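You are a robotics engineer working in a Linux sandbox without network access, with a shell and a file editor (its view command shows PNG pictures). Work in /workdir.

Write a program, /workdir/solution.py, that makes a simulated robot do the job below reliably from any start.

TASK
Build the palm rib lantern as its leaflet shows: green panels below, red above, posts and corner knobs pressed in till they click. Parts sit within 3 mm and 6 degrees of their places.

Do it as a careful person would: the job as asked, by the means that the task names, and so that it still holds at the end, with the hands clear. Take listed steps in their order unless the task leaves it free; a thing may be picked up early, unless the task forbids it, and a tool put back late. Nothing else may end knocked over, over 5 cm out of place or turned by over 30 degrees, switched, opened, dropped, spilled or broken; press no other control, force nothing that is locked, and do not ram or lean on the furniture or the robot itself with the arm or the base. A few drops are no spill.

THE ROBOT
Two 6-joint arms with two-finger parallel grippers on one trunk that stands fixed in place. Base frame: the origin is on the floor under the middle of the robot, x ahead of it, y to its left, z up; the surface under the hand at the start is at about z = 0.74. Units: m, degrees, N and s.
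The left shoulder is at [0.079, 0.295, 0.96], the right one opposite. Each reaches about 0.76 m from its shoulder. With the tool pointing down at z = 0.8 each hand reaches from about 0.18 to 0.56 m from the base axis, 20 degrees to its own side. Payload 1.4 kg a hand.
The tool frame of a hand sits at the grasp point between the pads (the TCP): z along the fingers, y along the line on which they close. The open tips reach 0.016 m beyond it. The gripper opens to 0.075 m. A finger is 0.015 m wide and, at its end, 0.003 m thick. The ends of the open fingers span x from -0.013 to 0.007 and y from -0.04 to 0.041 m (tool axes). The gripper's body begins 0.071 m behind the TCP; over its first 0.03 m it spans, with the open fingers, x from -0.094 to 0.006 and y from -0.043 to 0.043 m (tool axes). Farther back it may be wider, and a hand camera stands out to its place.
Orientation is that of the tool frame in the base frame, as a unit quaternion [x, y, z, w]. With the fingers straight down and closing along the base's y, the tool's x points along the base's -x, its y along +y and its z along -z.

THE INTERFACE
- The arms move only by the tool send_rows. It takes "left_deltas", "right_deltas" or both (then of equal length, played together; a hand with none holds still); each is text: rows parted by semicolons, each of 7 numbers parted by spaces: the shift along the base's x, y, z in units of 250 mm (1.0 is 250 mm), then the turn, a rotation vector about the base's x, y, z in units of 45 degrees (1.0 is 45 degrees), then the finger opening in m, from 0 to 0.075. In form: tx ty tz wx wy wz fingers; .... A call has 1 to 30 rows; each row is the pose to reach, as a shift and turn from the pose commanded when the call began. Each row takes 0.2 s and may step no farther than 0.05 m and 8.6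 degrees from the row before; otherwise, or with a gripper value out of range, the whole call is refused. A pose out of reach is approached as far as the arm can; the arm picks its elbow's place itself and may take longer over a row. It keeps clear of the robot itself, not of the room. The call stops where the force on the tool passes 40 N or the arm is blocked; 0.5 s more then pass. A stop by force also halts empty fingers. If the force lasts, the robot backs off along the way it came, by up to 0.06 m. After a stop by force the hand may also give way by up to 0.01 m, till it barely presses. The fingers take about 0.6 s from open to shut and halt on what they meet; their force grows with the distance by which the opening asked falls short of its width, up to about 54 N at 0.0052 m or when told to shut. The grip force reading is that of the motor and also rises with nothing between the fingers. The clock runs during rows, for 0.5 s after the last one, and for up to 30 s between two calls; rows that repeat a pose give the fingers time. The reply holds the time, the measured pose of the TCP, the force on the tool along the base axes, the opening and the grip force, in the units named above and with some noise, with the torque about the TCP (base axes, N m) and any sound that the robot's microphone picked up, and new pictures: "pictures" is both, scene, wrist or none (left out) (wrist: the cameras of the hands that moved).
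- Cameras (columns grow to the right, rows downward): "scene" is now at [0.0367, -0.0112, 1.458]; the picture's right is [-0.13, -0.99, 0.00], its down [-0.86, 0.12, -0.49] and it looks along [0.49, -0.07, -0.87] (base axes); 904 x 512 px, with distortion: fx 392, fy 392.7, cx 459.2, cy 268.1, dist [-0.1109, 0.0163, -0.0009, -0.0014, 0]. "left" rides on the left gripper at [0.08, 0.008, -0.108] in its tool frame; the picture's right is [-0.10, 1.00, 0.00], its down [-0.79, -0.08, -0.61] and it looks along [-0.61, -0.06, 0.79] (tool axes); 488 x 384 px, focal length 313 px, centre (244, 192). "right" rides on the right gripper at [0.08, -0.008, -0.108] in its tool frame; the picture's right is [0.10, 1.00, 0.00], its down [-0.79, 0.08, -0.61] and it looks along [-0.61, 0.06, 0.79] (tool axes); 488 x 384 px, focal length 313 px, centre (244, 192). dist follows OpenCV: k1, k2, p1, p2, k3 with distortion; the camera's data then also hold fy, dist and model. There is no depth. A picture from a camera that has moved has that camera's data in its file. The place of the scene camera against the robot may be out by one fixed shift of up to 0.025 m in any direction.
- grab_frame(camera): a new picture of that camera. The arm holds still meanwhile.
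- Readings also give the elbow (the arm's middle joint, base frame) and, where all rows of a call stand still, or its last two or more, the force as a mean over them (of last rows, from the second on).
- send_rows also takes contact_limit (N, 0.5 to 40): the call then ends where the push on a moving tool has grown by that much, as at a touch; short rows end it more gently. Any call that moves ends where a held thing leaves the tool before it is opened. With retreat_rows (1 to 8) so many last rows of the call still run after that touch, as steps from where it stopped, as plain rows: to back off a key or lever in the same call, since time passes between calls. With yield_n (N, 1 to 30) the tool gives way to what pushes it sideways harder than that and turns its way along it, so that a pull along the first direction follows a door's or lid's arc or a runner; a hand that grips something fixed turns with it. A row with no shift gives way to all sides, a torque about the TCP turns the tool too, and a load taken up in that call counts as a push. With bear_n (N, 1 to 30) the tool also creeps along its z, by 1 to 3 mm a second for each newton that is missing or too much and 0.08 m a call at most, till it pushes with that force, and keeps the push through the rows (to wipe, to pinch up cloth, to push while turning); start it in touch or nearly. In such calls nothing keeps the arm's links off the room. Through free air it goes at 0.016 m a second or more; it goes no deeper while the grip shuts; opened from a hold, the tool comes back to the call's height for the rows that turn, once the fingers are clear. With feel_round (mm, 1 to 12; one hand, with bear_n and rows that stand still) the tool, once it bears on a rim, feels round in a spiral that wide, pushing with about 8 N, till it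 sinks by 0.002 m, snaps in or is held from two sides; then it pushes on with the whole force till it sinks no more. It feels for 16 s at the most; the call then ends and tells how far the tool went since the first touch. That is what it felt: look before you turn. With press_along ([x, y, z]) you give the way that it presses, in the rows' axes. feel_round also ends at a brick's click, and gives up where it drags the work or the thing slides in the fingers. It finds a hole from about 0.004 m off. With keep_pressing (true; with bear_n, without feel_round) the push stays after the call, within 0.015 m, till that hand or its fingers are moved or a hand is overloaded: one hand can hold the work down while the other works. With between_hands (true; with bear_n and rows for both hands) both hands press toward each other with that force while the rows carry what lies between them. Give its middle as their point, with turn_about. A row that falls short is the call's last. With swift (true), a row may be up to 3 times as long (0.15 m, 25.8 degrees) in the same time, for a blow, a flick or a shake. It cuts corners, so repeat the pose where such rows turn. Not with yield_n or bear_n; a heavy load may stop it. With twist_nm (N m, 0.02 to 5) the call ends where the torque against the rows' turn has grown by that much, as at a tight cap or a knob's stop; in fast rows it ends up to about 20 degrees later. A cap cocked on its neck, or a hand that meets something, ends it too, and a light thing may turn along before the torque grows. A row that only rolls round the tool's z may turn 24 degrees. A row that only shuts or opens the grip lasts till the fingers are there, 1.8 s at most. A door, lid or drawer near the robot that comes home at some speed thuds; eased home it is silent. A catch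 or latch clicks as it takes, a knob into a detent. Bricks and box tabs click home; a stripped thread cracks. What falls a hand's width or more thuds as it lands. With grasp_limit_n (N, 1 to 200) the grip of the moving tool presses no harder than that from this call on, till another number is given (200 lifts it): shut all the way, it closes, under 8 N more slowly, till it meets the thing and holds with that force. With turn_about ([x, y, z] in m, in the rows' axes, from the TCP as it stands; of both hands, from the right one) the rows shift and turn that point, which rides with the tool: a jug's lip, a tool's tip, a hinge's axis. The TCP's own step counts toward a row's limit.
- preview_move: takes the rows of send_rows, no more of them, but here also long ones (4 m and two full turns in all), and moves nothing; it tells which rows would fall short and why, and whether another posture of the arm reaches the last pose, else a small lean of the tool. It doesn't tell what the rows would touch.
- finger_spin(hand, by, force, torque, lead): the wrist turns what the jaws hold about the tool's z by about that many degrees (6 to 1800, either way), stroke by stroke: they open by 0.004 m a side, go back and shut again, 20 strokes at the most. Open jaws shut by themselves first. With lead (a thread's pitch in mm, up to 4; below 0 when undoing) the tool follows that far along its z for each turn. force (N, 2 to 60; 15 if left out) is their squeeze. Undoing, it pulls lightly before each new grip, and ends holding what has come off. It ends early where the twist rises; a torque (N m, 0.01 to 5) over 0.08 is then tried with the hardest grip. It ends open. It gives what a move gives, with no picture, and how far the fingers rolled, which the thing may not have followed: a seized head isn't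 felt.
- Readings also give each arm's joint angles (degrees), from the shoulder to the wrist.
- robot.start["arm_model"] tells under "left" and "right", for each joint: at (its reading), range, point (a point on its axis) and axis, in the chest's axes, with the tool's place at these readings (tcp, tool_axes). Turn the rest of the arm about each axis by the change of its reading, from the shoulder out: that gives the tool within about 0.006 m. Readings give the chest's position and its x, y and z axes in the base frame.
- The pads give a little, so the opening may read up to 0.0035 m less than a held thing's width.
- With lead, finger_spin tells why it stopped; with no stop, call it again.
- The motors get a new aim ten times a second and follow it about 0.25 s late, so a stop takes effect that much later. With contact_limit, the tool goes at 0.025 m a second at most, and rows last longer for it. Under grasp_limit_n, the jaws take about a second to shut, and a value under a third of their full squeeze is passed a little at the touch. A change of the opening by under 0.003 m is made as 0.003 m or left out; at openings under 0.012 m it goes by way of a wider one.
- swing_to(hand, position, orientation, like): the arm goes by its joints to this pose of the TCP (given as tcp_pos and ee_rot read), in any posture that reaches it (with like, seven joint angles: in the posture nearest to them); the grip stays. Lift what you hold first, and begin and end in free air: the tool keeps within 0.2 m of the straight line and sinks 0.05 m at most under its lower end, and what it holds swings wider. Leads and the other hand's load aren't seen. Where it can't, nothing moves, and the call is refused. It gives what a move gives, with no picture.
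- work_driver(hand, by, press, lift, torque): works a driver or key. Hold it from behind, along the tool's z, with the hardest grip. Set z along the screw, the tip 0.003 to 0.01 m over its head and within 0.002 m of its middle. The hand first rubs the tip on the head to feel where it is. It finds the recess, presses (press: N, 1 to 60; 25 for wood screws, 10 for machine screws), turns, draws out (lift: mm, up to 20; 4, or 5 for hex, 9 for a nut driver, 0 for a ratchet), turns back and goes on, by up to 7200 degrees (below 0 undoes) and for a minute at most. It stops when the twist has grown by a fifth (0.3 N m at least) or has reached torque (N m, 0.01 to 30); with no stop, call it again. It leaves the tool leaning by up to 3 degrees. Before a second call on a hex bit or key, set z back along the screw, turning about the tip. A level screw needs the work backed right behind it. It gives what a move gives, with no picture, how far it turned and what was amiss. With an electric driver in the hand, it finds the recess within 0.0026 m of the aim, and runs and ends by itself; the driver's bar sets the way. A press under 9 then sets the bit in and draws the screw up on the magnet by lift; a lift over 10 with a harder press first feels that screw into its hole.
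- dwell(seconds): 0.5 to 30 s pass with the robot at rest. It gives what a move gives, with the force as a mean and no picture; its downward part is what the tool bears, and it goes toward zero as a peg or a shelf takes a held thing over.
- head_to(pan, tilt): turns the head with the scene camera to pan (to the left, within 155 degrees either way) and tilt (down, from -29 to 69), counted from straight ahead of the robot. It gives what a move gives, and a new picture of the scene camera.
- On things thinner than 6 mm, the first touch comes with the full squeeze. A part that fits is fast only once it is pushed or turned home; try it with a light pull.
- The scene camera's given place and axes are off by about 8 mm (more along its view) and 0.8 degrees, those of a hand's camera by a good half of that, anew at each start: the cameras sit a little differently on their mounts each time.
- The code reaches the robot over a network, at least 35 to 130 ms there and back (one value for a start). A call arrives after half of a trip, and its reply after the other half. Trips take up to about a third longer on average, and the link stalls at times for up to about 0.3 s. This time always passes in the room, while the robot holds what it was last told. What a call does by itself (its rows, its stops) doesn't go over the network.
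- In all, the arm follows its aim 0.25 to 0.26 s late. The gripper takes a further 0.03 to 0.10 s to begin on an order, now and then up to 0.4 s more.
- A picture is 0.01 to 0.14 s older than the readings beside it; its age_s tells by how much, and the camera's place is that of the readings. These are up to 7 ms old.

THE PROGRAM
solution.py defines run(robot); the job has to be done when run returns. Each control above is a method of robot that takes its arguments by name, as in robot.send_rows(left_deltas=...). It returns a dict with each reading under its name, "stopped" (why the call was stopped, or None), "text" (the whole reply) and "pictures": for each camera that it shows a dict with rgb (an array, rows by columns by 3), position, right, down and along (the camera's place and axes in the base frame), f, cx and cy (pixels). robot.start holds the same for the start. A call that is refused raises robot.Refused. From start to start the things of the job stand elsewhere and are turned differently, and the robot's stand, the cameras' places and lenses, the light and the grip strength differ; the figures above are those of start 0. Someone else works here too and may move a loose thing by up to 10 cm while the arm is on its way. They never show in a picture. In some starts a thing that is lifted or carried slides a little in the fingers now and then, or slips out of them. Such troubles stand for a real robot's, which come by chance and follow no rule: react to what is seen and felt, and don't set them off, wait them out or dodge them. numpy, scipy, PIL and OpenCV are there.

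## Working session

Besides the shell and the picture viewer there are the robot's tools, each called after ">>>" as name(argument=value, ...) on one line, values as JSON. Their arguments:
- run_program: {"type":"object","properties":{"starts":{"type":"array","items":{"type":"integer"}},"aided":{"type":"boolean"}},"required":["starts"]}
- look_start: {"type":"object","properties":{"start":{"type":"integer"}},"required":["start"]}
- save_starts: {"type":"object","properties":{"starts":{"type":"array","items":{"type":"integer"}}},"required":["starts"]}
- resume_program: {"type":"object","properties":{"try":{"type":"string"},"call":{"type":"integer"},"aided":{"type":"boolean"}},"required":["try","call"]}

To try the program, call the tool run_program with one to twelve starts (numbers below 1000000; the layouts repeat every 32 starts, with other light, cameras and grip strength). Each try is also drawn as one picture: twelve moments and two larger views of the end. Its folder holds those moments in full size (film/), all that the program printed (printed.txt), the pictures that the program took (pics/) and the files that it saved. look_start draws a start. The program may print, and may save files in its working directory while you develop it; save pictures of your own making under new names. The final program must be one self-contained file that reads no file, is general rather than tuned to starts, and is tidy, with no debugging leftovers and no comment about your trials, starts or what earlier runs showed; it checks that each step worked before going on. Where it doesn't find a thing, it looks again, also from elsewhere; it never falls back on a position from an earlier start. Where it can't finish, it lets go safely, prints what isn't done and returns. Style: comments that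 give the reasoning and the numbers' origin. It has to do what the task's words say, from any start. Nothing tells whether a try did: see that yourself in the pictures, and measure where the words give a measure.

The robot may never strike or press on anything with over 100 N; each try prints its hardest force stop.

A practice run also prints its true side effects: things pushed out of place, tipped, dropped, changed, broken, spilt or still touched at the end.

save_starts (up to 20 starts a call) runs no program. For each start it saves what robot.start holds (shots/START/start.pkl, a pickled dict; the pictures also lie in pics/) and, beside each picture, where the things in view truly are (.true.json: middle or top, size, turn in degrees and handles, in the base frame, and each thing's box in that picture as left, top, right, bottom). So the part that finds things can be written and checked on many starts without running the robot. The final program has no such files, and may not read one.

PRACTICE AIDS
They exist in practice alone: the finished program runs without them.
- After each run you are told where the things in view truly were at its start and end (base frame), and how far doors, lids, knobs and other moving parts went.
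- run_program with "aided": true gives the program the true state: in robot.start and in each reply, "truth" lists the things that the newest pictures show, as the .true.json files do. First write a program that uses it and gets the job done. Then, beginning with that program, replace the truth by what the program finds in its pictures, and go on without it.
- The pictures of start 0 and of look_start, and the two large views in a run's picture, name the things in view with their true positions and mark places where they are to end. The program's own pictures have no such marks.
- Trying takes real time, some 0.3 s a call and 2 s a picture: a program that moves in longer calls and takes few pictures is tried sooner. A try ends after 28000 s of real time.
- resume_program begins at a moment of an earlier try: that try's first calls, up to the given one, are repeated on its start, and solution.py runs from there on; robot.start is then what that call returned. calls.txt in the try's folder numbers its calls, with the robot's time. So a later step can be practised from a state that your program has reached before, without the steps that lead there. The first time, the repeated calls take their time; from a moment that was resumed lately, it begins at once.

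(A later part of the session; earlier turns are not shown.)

```bash
cd /workdir; ls; wc -l src/*.py; cat src/p1*.py src/p2*.py
```

```text
__pycache__
dev
pics
runs
shots
solution.py
src
start0
   181 src/p1_geometry.py
   261 src/p2_parts.py
   276 src/p3_vision.py
   286 src/p4_world.py
   256 src/p5_motion.py
   283 src/p6_bench.py
   191 src/p7_plans.py
   259 src/p8_skills.py
   271 src/p9_job.py
  2264 total
"""Builds the palm rib lantern with two arms.

The arms' readings are off by degrees, while the parts fit to about a millimetre.  So the program
keeps a model of the kit and of the robot's own errors in one Kalman filter, and corrects both by
fitting the model's edges to every picture.  Grips and paths are searched against that model.
Each part is looked at before it is taken, in the hand, over its seat and after it is let go.

Poses are 4x4 matrices in the base frame; lengths are in metres and angles in degrees.
"""
import functools
import itertools
from types import SimpleNamespace

import cv2
import numpy as np
from scipy.spatial import ConvexHull
from scipy.spatial.transform import Rotation

MM = 0.001
X, Y, Z = np.eye(3)
TABLE = 0.74


class Trouble(Exception):
    """A step did not work; the message says what was seen or felt."""


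# ------------------------------------------------------------------------------------ geometry

def shift(x=0.0, y=0.0, z=0.0):
    x, y, z = np.broadcast_arrays(x, y, z)
    pose = np.tile(np.eye(4), x.shape + (1, 1))
    pose[..., :3, 3] = np.stack([x, y, z], -1)
    return pose


def turn(axis, degrees):
    """Pose(s) turned about the coordinate axis 'x', 'y' or 'z'."""
    k = "xyz".index(axis)
    i, j = (k + 1) % 3, (k + 2) % 3
    angle = np.radians(degrees)
    pose = np.zeros(np.shape(angle) + (4, 4))
    pose[..., k, k] = pose[..., 3, 3] = 1
    pose[..., i, i] = pose[..., j, j] = np.cos(angle)
    pose[..., j, i] = np.sin(angle)
    pose[..., i, j] = -np.sin(angle)
    return pose


def inverse(pose):
    back = np.zeros_like(pose)
    back[..., :3, :3] = np.swapaxes(pose[..., :3, :3], -1, -2)
    back[..., :3, 3:] = -back[..., :3, :3] @ pose[..., :3, 3:]
    back[..., 3, 3] = 1
    return back


def carry(pose, points):
    """Points (n, 3) taken into the frame in which the pose(s) are given."""
    return points @ np.swapaxes(pose[..., :3, :3], -1, -2) + pose[..., None, :3, 3]


def nudge(twist):
    """Pose(s) from a shift (m) and a rotation vector (rad)."""
    twist = np.asarray(twist, float)
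    pose = shift(*np.moveaxis(twist[..., :3], -1, 0))
    pose[..., :3, :3] = Rotation.from_rotvec(twist[..., 3:]).as_matrix()
    return pose


def twist_of(pose):
    return np.concatenate([pose[..., :3, 3], Rotation.from_matrix(pose[..., :3, :3]).as_rotvec()], -1)


def adjoint(pose):
    """Takes a small twist from a pose's own axes into the axes in which the pose is given."""
    out = np.zeros((6, 6))
    out[:3, :3] = out[3:, 3:] = pose[:3, :3]
    out[:3, 3:] = np.cross(pose[:3, 3], pose[:3, :3].T).T
    return out


def spread(metres, degrees):
    """Six standard deviations of a pose; each half is one number or three."""
    return np.r_[np.ones(3) * metres, np.ones(3) * np.radians(degrees)]


def length(vectors):
    return np.sqrt(np.einsum("...i,...i", vectors, vectors))


def unit(vectors):
    return vectors / np.maximum(length(vectors), 1e-12)[..., None]


def yaw_of(pose):
    return np.degrees(np.arctan2(pose[..., 1, 0], pose[..., 0, 0]))


def tilt_of(pose):
    return np.degrees(np.arccos(np.clip(pose[..., 2, 2], -1, 1)))


def pointing(yaw, pitch):
    """The tool's axes with the fingers down, then swung forward by pitch towards the heading yaw.

    The camera trails behind the fingers, and a larger pitch both lowers it and adds reach.
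    """
    return turn("z", yaw) @ turn("y", 180 - np.asarray(pitch, float))


# ---------------------------------------------------------------------------------- kinematics
# Link lengths and joint ranges are those of robot.start["arm_model"]; the arms mirror each other.

SIDES = {"left": 1, "right": -1}
SHOULDER = np.array([0.06, 0.3, 0.96])
SHOULDER_OFFSET, UPPER_ARM, FOREARM, WRIST_LINK = 0.02, 0.264, np.array([-0.06, 0, 0.245]), 0.074
WRIST_TO_TCP = np.array([0.044, 0, 0.1662])
STRAIGHT_ELBOW = np.degrees(np.arctan2(-FOREARM[0], FOREARM[2]))
# The elbow's range is cut 10 degrees short of straight, where the arm loses control of its reach.
JOINT_RANGE = np.array([[-148, 173], [-88, 118], [STRAIGHT_ELBOW + 10, 175], [-88, 88], [2, 178], [-118, 118]])


def link_poses(sign, joints):
    """Poses of the six links, each at its joint, and of the tool; joints may be (..., 6)."""
    q = np.moveaxis(np.asarray(joints, float), -1, 0)
    steps = [shift(*SHOULDER * [1, sign, 1]) @ turn("z", -sign * q[0]),
             shift(x=SHOULDER_OFFSET) @ turn("y", q[1]),
             shift(z=UPPER_ARM) @ turn("y", q[2]),
             shift(*FOREARM) @ turn("y", q[3]),
             shift(z=WRIST_LINK) @ turn("x", -sign * (q[4] - 90)),
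             turn("z", -sign * q[5]),
             shift(*WRIST_TO_TCP)]
    return list(itertools.accumulate(steps, np.matmul))


def tool_pose(sign, joints):
    return link_poses(sign, joints)[-1]


def joint_twists(sign, joints):
    """(6, 6): column i is the tool's twist about the base origin for one radian of joint i."""
    links = link_poses(sign, joints)[:6]
    own_axes = [-sign * Z, Y, Y, Y, -sign * X, -sign * Z]
    axes = np.array([link[:3, :3] @ axis for link, axis in zip(links, own_axes)])
    return np.c_[np.cross([link[:3, 3] for link in links], axes), axes].T


def joints_for(sign, pose):
    """Elbow-up joint angles for the tool pose(s); NaN where the arm is too short."""
    wrist = pose[..., :3, 3] - pose[..., :3, :3] @ WRIST_TO_TCP - SHOULDER * [1, sign, 1]
    heading = np.degrees(np.arctan2(wrist[..., 1], wrist[..., 0]))
    in_plane = turn("z", -heading) @ pose
    pitch = np.degrees(np.arctan2(in_plane[..., 0, 2], in_plane[..., 2, 2])) % 360
    lean = np.degrees(np.arcsin(np.clip(in_plane[..., 1, 2], -1, 1)))
    roll = yaw_of(turn("x", lean) @ turn("y", -pitch) @ in_plane)
    out = length(wrist[..., :2]) - SHOULDER_OFFSET - WRIST_LINK * np.sin(np.radians(pitch))
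    up = wrist[..., 2] - WRIST_LINK * np.cos(np.radians(pitch))
    fore = length(FOREARM)
    cosine = (out ** 2 + up ** 2 - UPPER_ARM ** 2 - fore ** 2) / (2 * UPPER_ARM * fore)
    bend = np.arccos(np.where(np.abs(cosine) <= 1, cosine, np.nan))
    shoulder = np.degrees(np.arctan2(out, up) - np.arctan2(fore * np.sin(bend), UPPER_ARM + fore * np.cos(bend)))
    elbow = np.degrees(bend) + STRAIGHT_ELBOW
    return np.stack([-sign * heading, shoulder, elbow, pitch - shoulder - elbow, 90 + sign * lean, -sign * roll], -1)


def joint_room(joints):
    """Degrees left to the nearest end of a joint's range."""
    room = np.minimum(joints - JOINT_RANGE[:, 0], JOINT_RANGE[:, 1] - joints).min(-1)
    return np.nan_to_num(room, nan=-90.0)


def gravity_torques(sign, joints):
    """Rough load on each joint (N m).  Only its trend matters: the filter learns the sag per N m."""
    links = link_poses(sign, joints)
    at = [link[:3, 3] for link in links]
    centres = [at[0], (at[1] + at[2]) / 2, (at[2] + at[3]) / 2, (at[3] + at[4]) / 2, at[4],
               carry(links[6], np.array([[-0.04, 0, -0.09]]))[0]]
    weights = np.outer([0, 12, 10, 4.5, 4, 7], -Z)
    carried = np.cumsum(np.c_[weights, np.cross(centres, weights)][::-1], 0)[::-1]
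    return (carried * joint_twists(sign, joints).T).sum(1)


# -------------------------------------------------------------------------------------- shapes
# Sizes in this section are in millimetres, measured in close pictures of the kit and the hands.
# A part's origin is the middle of its underside, with z up.

BLUE, BROWN, PALE, GREEN, RED, LIGHT, DARK = range(7)
FAR = 0.06  # gaps wider than this are not measured
CORNERS = np.array([[1, 1], [-1, 1], [-1, -1], [1, -1]])


class Solid:
    """A convex piece of a thing.  Untraced pieces hide others but give no edges to fit."""

    def __init__(self, corners, colour, traced=True):
        corners = np.asarray(corners, float) * MM
        hull = ConvexHull(corners)
        self.planes, face = np.unique(hull.equations.round(7) + 0.0, axis=0, return_inverse=True)
        self.corners, self.colour, self.traced = corners, colour, traced
        self.centre = (corners.min(0) + corners.max(0)) / 2
        self.radius = length(corners - self.centre).max()
        normals = self.planes[face.ravel(), :3]
        self.edges = [(*corners[np.delete(hull.simplices[i], k)], normals[i], normals[j])
                      for i, around in enumerate(hull.neighbors) for k, j in enumerate(around)
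                      if traced and i < j and normals[i] @ normals[j] < 0.9999]

    def contains(self, points):
        return (points @ self.planes[:, :3].T + self.planes[:, 3]).max(1) < 0


def box(*ranges):
    return list(itertools.product(*ranges))


def ring(radius, z, x=0.0, y=0.0, sides=24):
    """A polygon with the area of the circle."""
    angle = (np.arange(sides) + 0.5) * 2 * np.pi / sides
    radius = radius * np.sqrt(2 * np.pi / sides / np.sin(2 * np.pi / sides))
    return np.c_[x + radius * np.cos(angle), y + radius * np.sin(angle), np.full(sides, z)]


def lathe(*profile, sides=24):
    return np.vstack([ring(radius, z, sides=sides) for radius, z in profile])


def squares(*profile):
    return np.vstack([ring(1, z, sides=4) * [0, 0, 1] + np.c_[CORNERS * half, np.zeros(4)] for half, z in profile])


def block(xs, ys, zs, rounding=0.0):
    """A box to keep clear of, with its upright edges rounded: centre, half sizes and radius."""
    ends = np.array([xs, ys, zs], float)
    return np.r_[ends.mean(1), np.ptp(ends, axis=1) / 2, rounding] * MM


def pillar(radius, zs):
    return block((-radius, radius), (-radius, radius), zs, radius)


def beyond(a, b):
    """The signed distance to a corner, from the signed distances to its two sides."""
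    return np.where(np.minimum(a, b) > 0, np.sqrt(a * a + b * b), np.maximum(a, b))


def skin(blocks, spacing):
    """Points spread over the surfaces of the blocks."""
    points = []
    for row in blocks:
        centre, half, rounding = row[:3], row[3:6], row[6]
        grid = np.array(box(*[np.linspace(-h, h, 2 + int(2 * h / spacing)) for h in half]))
        grid = grid[np.isclose(np.abs(grid), half).any(1)]
        core = np.clip(grid[:, :2], rounding - half[:2], half[:2] - rounding)
        rim = grid[:, :2] - core
        grid[:, :2] = core + unit(rim) * np.minimum(length(rim), rounding)[:, None]
        points.append(grid + centre)
    return np.vstack(points)


class Kind:
    """What a sort of thing looks like (solids, and rims of holes) and what room it takes (blocks).

    turns is the number of turns about z that leave it looking the same; 0 for a round thing.
    """

    def __init__(self, name, solids, blocks=(), rims=(), turns=1, spacing=4.0):
        self.name, self.solids, self.turns, self.colour = name, solids, turns, solids[0].colour
        self.blocks = np.array(blocks).reshape(-1, 7)
        self.radius = max(length(solid.centre) + solid.radius for solid in solids)
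        edges = [(*edge, solid) for solid in solids for edge in solid.edges]
        edges += [(a * MM, b * MM, Z, Z, None) for rim in rims for a, b in zip(rim, np.roll(rim, 1, 0))]
        rows = [np.zeros((0, 14))]
        for a, b, one, other, solid in edges:
            count = int(np.ceil(length(b - a) / (spacing * MM)))
            points = a + np.outer((np.arange(count) + 0.5) / count, b - a)
            # Where another piece carries one of the two faces on, the edge is only a seam.
            for piece in solids:
                for beside in (one - 0.2 * other, other - 0.2 * one):
                    if solid and piece is not solid:
                        points = points[~piece.contains(points + 0.3 * MM * (beside - 0.8 * (one + other) * (one @ other)))]
            crease = solid is None or one @ other < 0.6
            fields = np.r_[(b - a) / count, one, other, (solid or self).colour, crease]
            rows.append(np.c_[points, np.tile(fields, (len(points), 1))])
        rows = np.vstack(rows)
        self.points, self.steps, self.one_face, self.other_face = np.split(rows[:, :12], 4, 1)
        self.colours, self.creases = rows[:, 12].astype(int), rows[:, 13] > 0

    def cloud(self):
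        return skin(self.blocks, 9 * MM)

    def bounds(self):
        """The corners of a box round all the blocks."""
        centres, halves = self.blocks[:, :3], self.blocks[:, 3:6]
        return np.array(box(*zip((centres - halves).min(0), (centres + halves).max(0))))

    def gaps(self, pose, points):
        """Distance from each point to the blocks at this pose; negative inside, infinite far away."""
        gaps, near = np.full(len(points), np.inf), np.arange(len(points))
        for column, corners in zip(points.T, carry(pose, self.bounds).T):
            near = near[np.abs(column[near] - corners.mean()) < np.ptp(corners) / 2 + FAR]
            if not len(near):
                return gaps
        local = carry(inverse(pose), points[near]).T
        least = gaps[near]
        for row in self.blocks:
            x, y, z = np.abs(local - row[:3, None]) - (row[3:6] - [row[6], row[6], 0])[:, None]
            least = np.minimum(least, beyond(beyond(x, y) - row[6], z))
        gaps[near] = least
        return gaps


CLOTH = 0.7  # what stands on the table is seen from this height on
POST_AT, BASE_TOP, RECESS_FLOOR, RECESS_RADIUS = 58, 24, 16, 23.4
TENON, POST_SHOULDER, POST_LENGTH = 15, 137, 160
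PANEL_HALF, PANEL_HEIGHT = 53, 60
FRAME_TOP, FRAME_OPENING = 10, 39.7

BASE = Kind("base", [Solid(squares((75, CLOTH), (75, BASE_TOP)), BROWN)], [block((-75, 75), (-75, 75), (0, BASE_TOP))],
            [ring(RECESS_RADIUS, BASE_TOP)] + [squares((6.05, BASE_TOP)) + [*at, 0] for at in CORNERS * POST_AT],
            turns=4, spacing=5)

FRAME_BARS = [((-75, 75), (FRAME_OPENING, 75)), ((-75, 75), (-75, -FRAME_OPENING)),
              ((FRAME_OPENING, 75), (-FRAME_OPENING, FRAME_OPENING)),
              ((-75, -FRAME_OPENING), (-FRAME_OPENING, FRAME_OPENING))]
FRAME = Kind("top frame", [Solid(box(*bar, (0, FRAME_TOP)), BROWN) for bar in FRAME_BARS],
             [block(*bar, (0, FRAME_TOP)) for bar in FRAME_BARS],
             [ring(4.15, FRAME_TOP, *at, sides=12) for at in CORNERS * POST_AT], turns=4, spacing=5)

# A post is a core with a rib on each corner.  The grooves between the ribs flare at the top.
RIB = np.array(box((3.5, 9), (3.5, 9), (TENON, POST_SHOULDER - 5)) + box((5.7, 9), (5.7, 9), (POST_SHOULDER,)))
POST = Kind("post", [Solid(RIB * [*signs, 1], PALE) for signs in CORNERS]
            + [Solid(squares((4, TENON), (4, POST_SHOULDER)), PALE, traced=False),
               Solid(squares((4.5, 0), (5.8, 2), (5.8, TENON)), PALE),
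               Solid(lathe((3.8, POST_SHOULDER), (3.8, POST_LENGTH - 2.5), (1.8, POST_LENGTH), sides=12), PALE)],
            [block((-9, 9), (-9, 9), (TENON, POST_SHOULDER)), block((-6, 6), (-6, 6), (0, TENON)),
             pillar(3.8, (POST_SHOULDER, POST_LENGTH))], turns=4)


def panel_kind(name, colour):
    """Two stiles and two rails round a band of coloured weave; the length is along x."""
    bars = [((45, PANEL_HALF), (0, PANEL_HEIGHT)), ((-PANEL_HALF, -45), (0, PANEL_HEIGHT)),
            ((-45, 45), (0, 7)), ((-45, 45), (PANEL_HEIGHT - 7, PANEL_HEIGHT))]
    solids = [Solid(box(xs, (-3, 3), zs), PALE) for xs, zs in bars]
    solids.append(Solid(box((-45, 45), (-1.5, 1.5), (17, 43)), colour, traced=False))
    return Kind(name, solids, [block((-PANEL_HALF, PANEL_HALF), (-3, 3), (0, PANEL_HEIGHT))], turns=2)


PANELS = {GREEN: panel_kind("green panel", GREEN), RED: panel_kind("red panel", RED)}

CUP_FLOOR = 4
CUP = Kind("cup", [Solid(lathe((22.3, 20.6), (22.3, 21.6)), LIGHT), Solid(lathe((22, 0), (22, 20.6)), BLUE, traced=False)],
           [pillar(22.5, (0, 22))], [ring(19.3, 21.6)], turns=0)
CANDLE = Kind("candle", [Solid(lathe((18, 0), (18, 42.2)), LIGHT),
                         Solid(lathe((2, 42.2), (3.5, 52), (0.5, 62), sides=6), PALE, traced=False)],
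              [pillar(18, (0, 43)), pillar(4, (43, 62))], turns=0)
KNOB = Kind("knob", [Solid(lathe((10, 0), (10.3, 16.8), (8.4, 21), (4.4, 24), (1, 25), sides=20), BROWN)],
            [pillar(10.5, (0, 25))], turns=0)
ROOF_PLUG = 8
ROOF = Kind("roof", [Solid(squares((45, ROOF_PLUG), (45, 11.6), (6, 32.6)), PALE),
                     Solid(lathe((10.5, 31), (10.5, 48), (8.5, 50), sides=20), BROWN),
                     Solid(squares((38, 0), (38, ROOF_PLUG)), PALE, traced=False)],
            [block((-45, 45), (-45, 45), (0, 14)), block((-32, 32), (-32, 32), (14, 22)),
             block((-18, 18), (-18, 18), (22, 30)), pillar(10.5, (30, 50))], turns=4)

# The racks, and where the posts and the panels stand in them.
POST_RACK = Kind("post rack", [Solid(box((-30, 30), (-100, 100), (CLOTH, 24)), PALE)],
                 [block((-30, 30), (-100, 100), (0, 24))], turns=2, spacing=5)
POST_SLOTS = [shift(0, y * MM, 9 * MM) for y in (75, 25, -25, -75)]
PANEL_ROWS = (-75, -25, 25, 75)
RACK_PIECES = [((-100, 100), (-125, 125), (CLOTH, 6))] + [((x + a, x + b), (-125, 125), (6, 21))
                                                      for x in PANEL_ROWS for a, b in ((-12.2, -4.2), (4.2, 12.2))]
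PANEL_RACK = Kind("panel rack", [Solid(box(*piece), PALE) for piece in RACK_PIECES],
                  [block((-100, 100), (-125, 125), (0, 22))], turns=2, spacing=8)
SLOT_DEPTH = 15 * MM  # in both racks
PANEL_SLOTS = [shift(x * MM, y * MM, 6 * MM) @ turn("z", 90) for x in PANEL_ROWS for y in (-64, 64)]


def obstacle(name, blocks):
    """Something that is only to be kept clear of."""
    return Kind(name, [Solid(box((0, 1), (0, 1), (-9, -8)), LIGHT, traced=False)], blocks)


# The robot's own deck with the head's mast and the arms' feet, and the room that the lantern will take.
DECK = obstacle("deck", [block((-300, 155), (-450, 450), (790, 850)), block((-150, 90), (-90, 90), (850, 1600))]
                + [block((5, 115), (y - 55, y + 55), (850, 1020), 55) for y in (-300, 300)])
LANTERN = obstacle("lantern", [block((-75, 75), (-75, 75), (0, 181))])


def filled(holder, contents):
    """A rack or the base with its contents (kinds and poses) as one thing, to be found by that outline."""
    pieces = [Solid(carry(pose, solid.corners) / MM, solid.colour, solid.traced)
              for kind, pose in contents for solid in kind.solids]
    return Kind(holder.name, holder.solids + pieces, holder.blocks, turns=holder.turns, spacing=8) if pieces else holder


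# A finger is a blade, here the one on the +y side with the hand shut.  Each section gives z, the x
# of the far edge, and the y of the inner and the outer face; the edge next to the camera is straight.
FINGER_EDGE = 6.0
FINGER_SECTIONS = [(13.8, -6.3, 0, 2.8), (-12.8, -29.2, 0.75, 7.5), (-49.4, -62.4, 3.4, 22.8), (-61, -75, 4, 23.5)]
# Only the fingers' last 16 mm close flat on a thing; this is the middle of that patch.
GRIP_POINT = np.array([-1, 0, 8]) * MM


def finger_kind(side):
    cuts = [np.array(box((far, FINGER_EDGE), (inner, outer), (z,))) * [1, side, 1]
            for z, far, inner, outer in FINGER_SECTIONS]
    carriage = np.array(box((-94, 6), (-38, 24), (-70, -60))) * [1, side, 1]
    return Kind("finger", [Solid(np.vstack(cuts[:2]), DARK), Solid(np.vstack(cuts[1:3]), DARK),
                           Solid(np.vstack(cuts[2:]), DARK, traced=False), Solid(carriage, DARK, traced=False)],
                spacing=2)


FINGERS = {side: finger_kind(side) for side in (1, -1)}


@functools.lru_cache(64)
def hand_balls(sign, opening):
    """Balls (x, y, z, radius) in the tool frame that fill out the hand with its camera."""
    depths, far, inner, outer = np.array(FINGER_SECTIONS)[::-1].T
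    finger = [(x, np.interp(z, depths, face), z)
              for z in np.r_[16, 12:-61:-6] for face in (inner, outer)  # the tips touch 16 mm out, as is stated
              for x in np.linspace(np.interp(z, depths, far) - 1, 7, 3 + int(-np.interp(z, depths, far) / 9))]
    finger += box(np.linspace(-94, 6, 11), np.linspace(-38, 24, 7), [-60]) + box([-94, -85, -75], [4, 14, 24], [-52])
    finger = np.array(finger) * MM + Y * opening / 2
    points = np.vstack([finger, finger * [1, -1, 1], skin([block((-94, 6), (-52, 52), (-100, -70))], 0.02)])
    stalk = [(x, 8 * sign * (x + 20) / 100, -125 + 0.17 * (x + 20), 7) for x in range(-20, 70, 10)]
    balls = [(80, 8 * sign, -108, 21), (-44, 0, -115, 33), (-44, 0, -145, 33), (-85, 0, -105, 20)] + stalk
    return np.vstack([np.c_[points, np.zeros(len(points))], np.array(balls) * MM])


def link_balls(sign, joints):
    """Balls (..., n, 4) along the forearm, round the wrist and its motor, and roughly over the hand."""
    links = link_poses(sign, joints)
    local = [(2, np.outer(np.linspace(0, 1, 7), FOREARM), 0.048),
             (3, np.array([[0, 0, 0.04], [0, 0, WRIST_LINK], [-0.055, 0, WRIST_LINK]]), 0.042),
             (6, np.array([[-0.044, 0, -0.13], [-0.044, 0.03, -0.07], [-0.044, -0.03, -0.07], [-0.01, 0, -0.02],
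                           [0.06, 0, -0.11]]), 0.05)]
    centres = np.concatenate([carry(links[index], points) for index, points, _ in local], -2)
    radii = np.concatenate([np.full(len(points), radius) for _, points, radius in local])
    return np.concatenate([centres, np.broadcast_to(radii[:, None], centres.shape[:-1] + (1,))], -1)
```

```bash
cd /workdir; cat src/p3*.py
```

```text
# -------------------------------------------------------------------------------------- vision

def step_up(value, low, high):
    return np.clip((value - low) / (high - low), 0, 1)


def colour_shares(rgb):
    """How well each pixel fits each colour class, from 0 to 1.

    In the plane of log(R/G) and log(G/B) a material keeps its direction from light to shade: red
    weave lies at 15 degrees, brown wood at 40, pale wood at 68, green weave at 112, the table at 220.
    """
    smooth = cv2.GaussianBlur(rgb, (0, 0), 0.6)
    logs = np.log(smooth + 6)
    a, b = logs[..., 0] - logs[..., 1], logs[..., 1] - logs[..., 2]
    hue, strength = np.degrees(np.arctan2(b, a) + np.pi / 3) % 360 - 60, np.hypot(a, b)
    brightness = smooth.mean(2)

    def hues(low, high, least):
        return step_up(hue, low - 4, low + 4) * step_up(hue, high + 4, high - 4) * step_up(strength, least / 2, least * 1.5)

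    blue = hues(185, 260, 0.12)
    table = np.median(brightness[blue > 0.9]) if (blue > 0.9).mean() > 0.01 else 130.0
    grey = step_up(strength, 0.3, 0.15)
    return np.stack([blue, hues(-10, 52, 0.12), hues(52, 90, 0.22), hues(90, 150, 0.25), hues(-10, 28, 0.3),
                     grey * (1 - blue) * step_up(brightness, 0.5 * table, 0.8 * table),
                     step_up(strength, 0.4, 0.25) * step_up(brightness, 0.85 * table, 0.65 * table)]).astype(np.float32)


class Picture:
    def __init__(self, data):
        self.rgb = data["rgb"].astype(np.float32)
        self.shares = colour_shares(self.rgb)
        self.light = np.log(cv2.GaussianBlur(self.rgb.mean(2), (0, 0), 0.6) + 20)[None]
        self.size = np.array(self.rgb.shape[1::-1])
        self.focal = np.array([data["f"], data.get("fy", data["f"])])
        self.centre = np.array([data["cx"], data["cy"]]) - 0.5  # the cameras count from a pixel's corner
        self.distortion = data.get("dist", np.zeros(5))
        self.given = shift(*data["position"])
        self.given[:3, :3] = Rotation.from_matrix(np.c_[data["right"], data["down"], data["along"]]).as_matrix()
        self.blinds = np.zeros((0, 4))  # balls over the arms that stand in the picture

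    def project(self, points):
        """Pixels of points in the camera's frame; points behind or far beside it land outside."""
        depth = np.maximum(points[..., 2], 1e-6)
        x, y = np.clip(points[..., 0] / depth, -1.8, 1.8), np.clip(points[..., 1] / depth, -1.8, 1.8)
        k1, k2, p1, p2, k3 = self.distortion
        if k1:
            r = x * x + y * y
            radial = 1 + r * (k1 + r * (k2 + r * k3))
            x, y = x * radial + 2 * p1 * x * y + p2 * (r + 2 * x * x), y * radial + 2 * p2 * x * y + p1 * (r + 2 * y * y)
        return np.stack([x, y], -1) * self.focal + self.centre

    def shows(self, pixels, border=5):
        return ((pixels > border) & (pixels < self.size - 1 - border)).all(-1)

    def shares_at(self, points, *colours, layers=None):
        """The shares of the given colour classes at the points; 0 outside the picture."""
        pixels = self.project(points)
        u, v = np.moveaxis(np.clip(np.rint(pixels), 0, self.size - 1).astype(int), -1, 0)
        shown = self.shows(pixels, 0)
        return [(self.shares if layers is None else layers)[colour, v, u] * shown for colour in colours]

    def covered(self, things, camera):
        """Mask of the pixels that these things account for, with a rim of one pixel."""
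        mask = np.zeros(self.rgb.shape[:2], np.uint8)
        for thing in things:
            for solid in thing.kind.solids:
                corners = carry(inverse(camera) @ thing.pose, solid.corners)
                if corners[:, 2].min() > 0.01:
                    cv2.fillConvexPoly(mask, cv2.convexHull(np.rint(self.project(corners)).astype(np.int32)), 1)
        return cv2.dilate(mask, np.ones((3, 3), np.uint8))

    def border(self, own, behind, inner, outer):
        """How much the pairs of points look like a thing of one class ending before another.

        Deep shade and a grazing view take the colour out of wood, so the end of the background
        counts as much as the end of the thing's colour; both together count most.
        """
        own_in, behind_in = self.shares_at(inner, own, behind)
        own_out, behind_out = self.shares_at(outer, own, behind)
        ends, begins = own_in * (1 - own_out), behind_out * (1 - behind_in)
        return 0.65 * (ends + begins) - 0.3 * ends * begins

    def contrast(self, inner, outer):
        """How much the pairs of points differ in brightness, from 0 to 1."""
        one, other = (self.shares_at(points, 0, layers=self.light)[0] for points in (inner, outer))
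        return step_up(np.abs(one - other), 0.05, 0.5) * (one * other > 0)

    def colour(self, points):
        """Interpolated RGB at points of shape (rows, columns, 3)."""
        return cv2.remap(self.rgb, self.project(points).astype(np.float32), None, cv2.INTER_LINEAR,
                         borderMode=cv2.BORDER_REPLICATE)


def first_hits(things, eye, targets):
    """Casts rays from the eye through the targets.

    Returns how far each gets, as a share of the way to its target, and the colour and the index
    of the thing that it meets (-1 for none).
    """
    way, colour, met = np.full(len(targets), np.inf), np.full(len(targets), -1), np.full(len(targets), -1)
    for index, thing in enumerate(things):
        to_local = inverse(thing.pose)
        origin = carry(to_local, eye[None])[0]
        rays = carry(to_local, targets) - origin
        heading = unit(rays)
        if not (length(np.cross(heading, origin)) < thing.kind.radius).any():
            continue
        for solid in thing.kind.solids:
            near = np.flatnonzero(length(np.cross(heading, solid.centre - origin)) < solid.radius)
            rate = rays[near] @ solid.planes[:, :3].T + 1e-12
            crossing = -(solid.planes[:, :3] @ origin + solid.planes[:, 3]) / rate
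            enters, leaves = np.where(rate < 0, crossing, 0).max(1), np.where(rate > 0, crossing, np.inf).min(1)
            hit = (enters < leaves) & (enters < way[near])
            way[near[hit]], colour[near[hit]], met[near[hit]] = enters[hit], solid.colour, index
    return way, colour, met


def behind_balls(balls, eye, targets):
    """Whether the way from the eye to each target passes through one of the balls."""
    rays, centres = targets - eye, balls[:, :3] - eye
    nearest = np.clip(rays @ centres.T / (rays ** 2).sum(1)[:, None], 0, 1)
    return (length(nearest[..., None] * rays[:, None] - centres) < balls[:, 3]).any(1)


def edge_frames(kind, eyes, focal):
    """For eye(s) in the kind's frame: which edge samples are outline, which are creases facing the
    eye, and the step in space that moves each of them outward by one pixel."""
    view = kind.points - eyes[..., None, :]
    one, other = (view * kind.one_face).sum(-1) < 0, (view * kind.other_face).sum(-1) < 0
    out = unit(np.cross(kind.steps, view))
    out *= np.where((out * (kind.one_face + kind.other_face)).sum(-1) < 0, -1, 1)[..., None]
    return one != other, one & other & kind.creases, out * length(view)[..., None] / focal


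class Outline:
    """The edge samples of a thing that a camera should see, in the thing's own frame.

    Samples are 'bold' where the colour class changes across the edge: those cannot be taken for a
    shadow's edge, so they alone decide whether the thing is there.
    """

    def __init__(self, thing, others, picture, camera):
        kind, pose = thing.kind, thing.pose
        seen = inverse(camera) @ pose
        eye = inverse(seen)[:3, 3]
        outline, crease, out = edge_frames(kind, eye, picture.focal[0])
        keep = np.flatnonzero((outline | crease) & picture.shows(picture.project(carry(seen, kind.points))))
        points, out = kind.points[keep], out[keep]
        lifted = points + 0.3 * MM * unit(kind.one_face + kind.other_face)[keep]
        probes = carry(pose, np.vstack([lifted, points - 1.5 * out, points + 2.5 * out]))
        things = [thing] + [other for other in others if other is not thing]
        way, colour, met = (a.reshape(3, -1) for a in first_hits(things, camera[:3, 3], probes))
        clear = (way[0] > 0.995) & ((way[1:] > 0.99) | (met[1:] == 0)).all(0)
        clear &= ~behind_balls(picture.blinds, camera[:3, 3], probes[:len(keep)])
        bold = outline[keep] & (colour[1] == kind.colours[keep]) & (colour[2] != colour[1])
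        steps = kind.steps[keep]
        pixels = length(np.cross(steps, unit(points - eye))) / length(out)
        self.points, self.out, self.bold = points[clear], out[clear], bold[clear]
        self.along = unit(steps[clear]) * length(self.out)[:, None]
        self.colours, self.pixels = kind.colours[keep][clear], pixels[clear]
        self.behind = np.where(colour[2] < 0, BLUE, colour[2])[clear]

    def telling(self):
        return self.pixels[self.bold].sum() + 0.2 * self.pixels.sum() > 25

    def search(self, picture, seen, covariance, rng):
        """The twist within the covariance that best lays the edges on changes of colour or brightness.

        Random guesses are drawn ever closer round the best ones, with ever finer probes.
        """
        bold, faint = (rng.permutation(np.flatnonzero(self.bold == flag))[:count] for flag, count in ((True, 100), (False, 50)))
        weight = min(0.6 * self.pixels[~self.bold].sum() / self.pixels[self.bold].sum(), 0.5) / max(len(faint), 1)
        values, vectors = np.linalg.eigh(covariance)
        root = vectors * np.sqrt(np.maximum(values, 0))
        mean, scatter = np.zeros(6), 1.4 * np.eye(6)
        for _ in range(6):
            draws = np.vstack([mean, mean + rng.standard_normal((1200, 6)) @ scatter.T])
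            poses = seen @ nudge(draws @ root.T)
            probe = np.clip(self.doubt(root @ scatter @ scatter.T @ root.T) / 4, 1.8, 8)
            across_bold, across_faint = ([carry(poses, self.points[chosen] + side * probe * self.out[chosen])
                                          for side in (-1, 1)] for chosen in (bold, faint))
            score = picture.border(self.colours[bold], self.behind[bold], *across_bold).mean(1)
            score += weight * picture.contrast(*across_faint).sum(1)
            best = draws[np.argsort((draws ** 2).sum(1) / 2 - 60 * score)[:30]]
            mean = best[0]
            scatter = np.linalg.cholesky(0.8 * np.cov(best.T) + 0.1 * scatter @ scatter.T)
        return root @ mean

    def slopes(self):
        """Pixels by which each sample moves outward, per unit of the thing's twist."""
        gradient = self.out / (self.out ** 2).sum(1)[:, None]
        return np.c_[gradient, np.cross(self.points, gradient)]

    def doubt(self, covariance):
        """How many pixels the less certain edges may be off."""
        slopes = self.slopes()
        return np.sqrt(np.percentile(((slopes @ covariance) * slopes).sum(1), 80))

    def match(self, picture, seen, reach):
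        """Each sample's offset to the likeliest edge within reach (pixels), and whether it has one."""
        steps = np.arange(-reach - 0.5, reach + 0.6, 0.5)
        lines = self.points[:, None] + self.out[:, None] * steps[:, None]

        def moved(by):
            return carry(seen, lines + by[:, None])

        middle = sum(picture.colour(moved(self.along * k + self.out * 0.5))
                     - picture.colour(moved(self.along * k - self.out * 0.5)) for k in (-1.2, 0, 1.2)) / 3
        slope = length(middle)
        contrast = slope / (picture.colour(moved(0 * self.out)).mean(2) + 40)
        border = picture.border(self.colours[:, None], self.behind[:, None], moved(-1.8 * self.out), moved(2.2 * self.out))
        score = np.minimum(contrast, 0.4) * np.where(self.bold[:, None], np.maximum(border, 0.05), 0.3)
        before, peak, after = slope[:, :-2], slope[:, 1:-1], slope[:, 2:]
        score = score[:, 1:-1] * ((peak >= before) & (peak > after))
        rows, best = np.arange(len(lines)), (score * np.exp(-(steps[1:-1] / reach) ** 2)).argmax(1)
        between = 0.25 * (before - after) / np.minimum(before - 2 * peak + after, -1e-6)
        return steps[best + 1] + between[rows, best], score[rows, best] > 0.025

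    def fit(self, picture, seen, covariance, twist):
        """Refines the twist.  Returns it, the normal equations of the edges, and the share that fits."""
        slopes = self.slopes()
        # Neighbouring samples err alike, so every 12 pixels of edge count as one look good to 0.4 pixels.
        worth = np.minimum(self.pixels / 12, 1) / 0.4 ** 2 * np.where(self.bold, 1, 0.5)
        for reach, tolerance in ((4, 2.0), (3, 1.2), (2, 0.8), (2, 0.8)):
            offsets, found = self.match(picture, seen @ nudge(twist), reach)
            wanted = offsets + slopes @ twist
            for _ in range(3):
                weights = found * worth / (1 + ((wanted - slopes @ twist) / tolerance) ** 2) ** 2
                information, pull = slopes.T * weights @ slopes, slopes.T * weights @ wanted
                twist = covariance @ np.linalg.solve(np.eye(6) + information @ covariance, pull)
        fits = found & (np.abs(wanted - slopes @ twist) < 1.2)
        return twist, information, pull, np.average(fits, weights=self.pixels * np.where(self.bold, 1, 0.1))


def propose(kind, rests, picture, camera, known, area):
    """Likely poses of a kind of thing on the table, best first, each with a score from 0 to 1.

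    rests are the ways in which it may lie at the origin, area the ranges of x and y.  A pose scores
    where its outline parts the thing's colour from the table's, or from a thing that is known.
    """
    size, to_camera = np.ptp(kind.cloud, axis=0).max(), inverse(camera)
    tile = max(0.048, size / 2)
    covered = picture.covered(known, camera)
    layers = np.stack([picture.shares[kind.colour] * (1 - covered), np.maximum(picture.shares[BLUE], 0.5 * covered), covered])
    within = np.array(box(*[np.arange(-tile / 2, tile / 2, max(0.004, size / 35))] * 2, [0]))
    found = []
    for centre in np.array(box(*[np.arange(low + tile / 2, high + tile / 2, tile) for low, high in area], [TABLE])):
        # Most tiles can be passed over, as they show too little of the colour for the thing's size.
        around = within[:, None] * max(1.5, 1.2 * size / tile) + centre + np.outer([0, 0.5, 1], Z) * min(size, 0.03)
        if picture.shares_at(carry(to_camera, around), 0, layers=layers)[0].mean() < min(0.2, 8 * size ** 2):
            continue
        for rest in rests:
            pose = shift(*centre) @ rest
            outline = Outline(SimpleNamespace(kind=kind, pose=pose), [], picture, camera)
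            chosen = np.flatnonzero(outline.bold & (outline.colours == kind.colour) & (outline.behind == BLUE))
            chosen = chosen[::1 + len(chosen) // 50]
            if len(chosen) < 6:
                continue
            probe = outline.out[chosen] * (3 if size > 0.07 else 1.5)
            inner, outer = (carry(to_camera, carry(pose, outline.points[chosen] + k * probe) + within[:, None])
                            for k in (-1, 1.3))
            own, hidden = picture.shares_at(inner, 0, 2, layers=layers)
            table, = picture.shares_at(outer, 1, layers=layers)
            weights = outline.pixels[chosen] + 1e-6
            # What known things hide counts neither way, up to a half of the outline.
            scores = (own * table) @ weights / np.maximum((1 - hidden) @ weights, weights.sum() / 2)
            found.append((scores.max(), shift(*within[scores.argmax()]) @ pose))
    best = []
    for score, pose in sorted(found, key=lambda pair: -pair[0]):
        if all(length(pose[:2, 3] - other[:2, 3]) > 0.02 for _, other in best):
            best.append((score, pose))
    return best
```

```bash
cd /workdir; cat src/p4*.py
```

```text
# ---------------------------------------------------------------------------- the world's model

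class Estimate:
    """Something with unknowns in the filter; slots says where they lie in its state."""

    def __init__(self, world, deviations):
        self.world = world
        self.slots = slice(len(world.covariance), len(world.covariance) + len(deviations))
        world.covariance = np.pad(world.covariance, (0, len(deviations)))
        world.estimates.append(self)
        self.loosen(deviations)

    def loosen(self, deviations):
        self.world.covariance[self.slots, self.slots] += np.diag(np.square(deviations))

    def forget(self, deviations):
        self.world.covariance[self.slots] = self.world.covariance[:, self.slots] = 0
        self.loosen(deviations)


class Thing(Estimate):
    """A rigid thing that rides on its parent: a rack, the base, a hand, a finger's arm or nothing."""

    def __init__(self, world, kind, local, deviations, parent=None):
        super().__init__(world, deviations)
        self.kind, self.local, self.parent = kind, local, parent
        world.things.append(self)

    @property
    def pose(self):
        return self.local if self.parent is None else self.parent.pose @ self.local

    def jacobian(self):
        """(6, states): the twist of the pose, about the base origin, per error of the state."""
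        out = np.zeros((6, len(self.world.covariance))) if self.parent is None else self.parent.jacobian()
        out[:, self.slots] += adjoint(self.pose)
        return out

    def correct(self, change):
        self.local = self.local @ nudge(change)

    def hand_over(self, parent):
        """Gives the thing another parent, and keeps what is known of where it is."""
        pose, before = self.pose, self.jacobian()
        change = np.eye(len(self.world.covariance))
        change[self.slots] = adjoint(inverse(pose)) @ (before if parent is None else before - parent.jacobian())
        self.world.covariance = change @ self.world.covariance @ change.T
        self.parent, self.local = parent, pose if parent is None else inverse(parent.pose) @ pose

    def loosen_about(self, frame, deviations):
        """Allows for a further twist, with these deviations in the axes of the given pose."""
        root = adjoint(inverse(self.pose) @ frame) * deviations
        self.world.covariance[self.slots, self.slots] += root @ root.T

    def put(self, parent, local, deviations):
        self.parent, self.local = parent, local
        self.forget(deviations)


class Camera(Estimate):
    """A camera whose given pose is off by an unknown twist; it rides on an arm or on the head."""

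    def __init__(self, world, deviations, arm=None):
        super().__init__(world, deviations)
        self.arm, self.error, self.given = arm, np.eye(4), np.eye(4)

    @property
    def pose(self):
        pose = self.given @ self.error
        return pose if self.arm is None else self.arm.pose @ pose

    def jacobian(self):
        out = np.zeros((6, len(self.world.covariance))) if self.arm is None else self.arm.jacobian()
        out[:, self.slots] += adjoint(self.pose)
        return out

    def correct(self, change):
        self.error = self.error @ nudge(change)


class Linkage(Estimate):
    """Where an arm's tool truly is.

    Each true joint angle is its reading plus an offset, a sag that grows with the load, backlash
    on the side that it came from, and a small drift that fades as the arm moves on.  The arm's
    stand also leans and sits a little off.  The priors are the spread seen in calibrations.
    """

    SAG, BACKLASH = np.array([0, 0.05, 0.05, 0.5, 0.6, 0]), np.array([0.12, 0.02, 0, 0.01, 0.01, 0.02])
    DRIFT = np.array([0.04, 0.04, 0.04, 0.06, 0.06, 0.06])
    DEVIATIONS = np.r_[[1.8, 1, 1, 2.5, 2.5, 2.5], [0, 0.08, 0.08, 0.3, 0.5, 0], [0.05] + [0.03] * 5, DRIFT,
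                       spread(4 * MM, [0.7, 0.7, 0])]

    def __init__(self, world, side):
        super().__init__(world, self.DEVIATIONS)
        self.side, self.sign = side, SIDES[side]
        self.errors = np.r_[np.zeros(6), self.SAG, self.BACKLASH, np.zeros(6)]
        self.shoulder = self.leaning = shift(*SHOULDER * [1, self.sign, 1])
        self.read, self.slack = None, np.zeros(6)
        self.camera = Camera(world, spread([3.2 * MM, 3.2 * MM, 6.5 * MM], 0.27), self)
        self.fingers = [Thing(world, kind, np.eye(4), np.zeros(6), self) for kind in FINGERS.values()]

    def error_terms(self, joints, slack):
        return np.hstack([np.eye(6), np.diag(gravity_torques(self.sign, joints)), np.diag(slack), np.eye(6)])

    def reading_for(self, joints):
        return joints - self.error_terms(joints, np.zeros(6)) @ self.errors

    def pose_at(self, joints):
        return self.stand @ tool_pose(self.sign, joints)

    def joints_at(self, pose):
        return joints_for(self.sign, inverse(self.stand) @ pose)

    def as_read(self, joints):
        """Like reading_for(), but rough and for many postures at once."""
        return joints - self.joints + self.read

    def room(self, joints):
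        """Degrees left to the nearest end of a joint's range, which holds for its reading."""
        return joint_room(self.as_read(joints))

    def correct(self, change):
        self.errors = self.errors + change[:24]
        self.leaning = self.leaning @ nudge(change[24:])
        self.stand = self.leaning @ inverse(self.shoulder)
        self.joints = self.read + self.error_terms(self.read, self.slack) @ self.errors
        self.pose = self.pose_at(self.joints)

    def jacobian(self):
        out = np.zeros((6, len(self.world.covariance)))
        by_joint = adjoint(self.stand) @ joint_twists(self.sign, self.joints)
        out[:, self.slots] = np.c_[by_joint @ np.radians(self.error_terms(self.read, self.slack)), adjoint(self.leaning)]
        return out

    def take_readings(self, reply):
        self.opening = reply[self.side + "_opening"]
        for side, finger in zip(FINGERS, self.fingers):
            finger.local = shift(y=side * self.opening / 2)
        axes = Rotation.from_quat(reply[self.side + "_ee_rot"]).as_matrix()
        self.take_pose(reply[self.side + "_tcp_pos"], axes, np.delete(reply[self.side + "_joint angles"], 2))

    def take_pose(self, position, axes, coarse_joints):
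        """The joints are worked out from the tool's pose, which is given with more digits."""
        self.read_pose = shift(*position)
        self.read_pose[:3, :3] = axes
        read = joints_for(self.sign, self.read_pose)
        if not joint_room(read) > -5:
            read = coarse_joints
        if self.read is not None:
            moved = read - self.read
            self.slack = np.clip(self.slack - moved / self.BACKLASH[0], -1, 1)
            self.fade(np.exp(-np.maximum(np.abs(moved) - 0.12, 0).sum() / 25))  # 0.12: the readings' rounding
        self.read = read
        self.correct(np.zeros(30))

    def fade(self, kept, deviations=DRIFT):
        """Keeps only this share of what was known of the drift."""
        drift, kept = slice(self.slots.start + 18, self.slots.start + 24), kept * np.ones(6)
        self.errors = self.errors * np.r_[np.ones(18), kept]
        self.world.covariance[drift] *= kept[:, None]
        self.world.covariance[:, drift] *= kept
        self.world.covariance[drift, drift] += np.diag((1 - kept ** 2) * deviations ** 2)


class World:
    """One extended Kalman filter over the robot's errors and the poses of all things."""

    # What the shapes' models and the pictures' edges cannot be trusted below.
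    FLOOR = np.diag(spread(0.15 * MM, 0.08) ** 2)

    def __init__(self):
        self.covariance, self.estimates, self.things = np.zeros((0, 0)), [], []
        self.rng = np.random.default_rng(0)

    def relative(self, thing, other):
        """Jacobian and covariance of a thing's twist, in its own axes, against something else."""
        jacobian = adjoint(inverse(thing.pose)) @ (thing.jacobian() - other.jacobian())
        return jacobian, jacobian @ self.covariance @ jacobian.T

    def steer(self, thing, other, twist, information, pull):
        """Moves all estimates to agree with a sighting of the thing, off by about this twist against
        the other.  Returns by how much the covariance may shrink for it."""
        measured = inverse(other.pose) @ thing.pose @ nudge(twist)
        total = np.zeros(len(self.covariance))
        for _ in range(3):  # the first errors are degrees, too large for one linear step
            jacobian, covariance = self.relative(thing, other)
            gain = self.covariance @ jacobian.T @ np.linalg.inv(np.eye(6) + information @ (covariance + self.FLOOR))
            left = twist_of(inverse(thing.pose) @ other.pose @ measured)
            change = gain @ (pull + information @ (left + jacobian @ total - twist)) - total
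            total += change
            for estimate in self.estimates:
                estimate.correct(change[estimate.slots])
        return gain @ information @ (jacobian @ self.covariance)

    def absorb(self, *sighting):
        shrunk = self.covariance - self.steer(*sighting)
        self.covariance = (shrunk + shrunk.T) / 2

    def snapshot(self):
        return self.covariance.copy(), [dict(vars(estimate)) for estimate in self.estimates]

    def restore(self, snapshot):
        self.covariance = snapshot[0].copy()
        for estimate, fields in zip(self.estimates, snapshot[1]):
            vars(estimate).update(fields)

    def observe(self, thing, picture, camera, enough=0.55, doubt=np.inf):
        """Fits a thing in a picture and learns from it if enough of its edges fit.

        Returns the share that fits, or None if too little of the thing should be in view, or if its
        edges are more pixels in doubt than given.
        """
        outline = Outline(thing, self.things, picture, camera.pose)
        covariance = self.relative(thing, camera)[1] + self.FLOOR
        if not outline.telling() or outline.doubt(covariance) > doubt:
            return None
        seen, twist = inverse(camera.pose) @ thing.pose, np.zeros(6)
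        if outline.doubt(covariance) > 1.5 and outline.bold.sum() >= 4:
            twist = outline.search(picture, seen, covariance, self.rng)
            # What hides what is worked out anew, with all else moved as that find suggests.
            before, firm = self.snapshot(), np.linalg.inv(self.FLOOR)
            self.steer(thing, camera, twist, firm, firm @ twist)
            outline = Outline(thing, self.things, picture, camera.pose)
            self.restore(before)
            if not outline.telling():
                return None
        twist, information, pull, share = outline.fit(picture, seen, covariance, twist)
        if twist @ np.linalg.solve(covariance, twist) > 60:  # far beyond what was thought possible
            share = 0.0
        if share >= enough:
            self.absorb(thing, camera, twist, information, pull)
        return share

    def evidence(self, thing, picture, camera):
        """How much more the picture's colours are as with the thing than as without it, from -1 to 1.

        None if it would make next to no difference.
        """
        cloud, eye = thing.kind.cloud, camera.pose[:3, 3]
        points = carry(thing.pose, cloud + 0.2 * (cloud.mean(0) - cloud))
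        way, own, _ = first_hits([thing], eye, points)
        other_way, other, _ = first_hits([known for known in self.things if known is not thing], eye, points)
        other, seen = np.where(other < 0, BLUE, other), carry(inverse(camera.pose), points)
        tells = (way < other_way) & (own != other) & picture.shows(picture.project(seen))
        tells &= ~behind_balls(picture.blinds, eye, points)
        if tells.mean() < 0.1:
            return None
        with_it, without = picture.shares_at(seen[tells], own[tells], other[tells])
        return (with_it - without).mean()

    def locate(self, thing, rests, picture, camera, area):
        """Looks all over the area for a thing that lies on the table; True if it is there."""
        before = self.snapshot()
        known = [other for other in self.things if other is not thing]
        tried = []
        for score, pose in propose(thing.kind, rests, picture, camera.pose, known, area)[:3]:
            if score < 0.25:
                break
            # The guess says where it is for this camera; where it is on the table is left open.
            level = adjoint(inverse(pose) @ shift(*pose[:3, 3]))
            thing.put(None, pose, np.zeros(6))
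            self.covariance[thing.slots, thing.slots] = level @ np.diag(on_table(0.1, 4 * bool(thing.kind.turns)) ** 2) @ level.T
            back = np.linalg.inv(level)
            self.absorb(thing, camera, np.zeros(6), back.T @ np.diag([1, 1, 0, 0, 0, 0]) @ back / (4 * MM) ** 2, np.zeros(6))
            share = self.observe(thing, picture, camera)
            if share is None:  # mostly hidden, so the colours alone must do
                share = 0.55 * (score > 0.6)
            if share >= 0.55:
                tried.append((share + score, self.snapshot()))
            self.restore(before)
        if tried:
            self.restore(max(tried, key=lambda pair: pair[0])[1])
        return bool(tried)


def on_table(metres, degrees):
    """Deviations of a thing that stands on the table, so can only slide and turn."""
    return spread([metres, metres, 0.1 * MM], [0.05, 0.05, degrees])


def upright(kind):
    """The ways in which a kind can stand, in steps of 7.5 degrees."""
    return turn("z", np.arange(-180, 180, 7.5) / kind.turns)[::kind.turns] if kind.turns else np.eye(4)[None]
```

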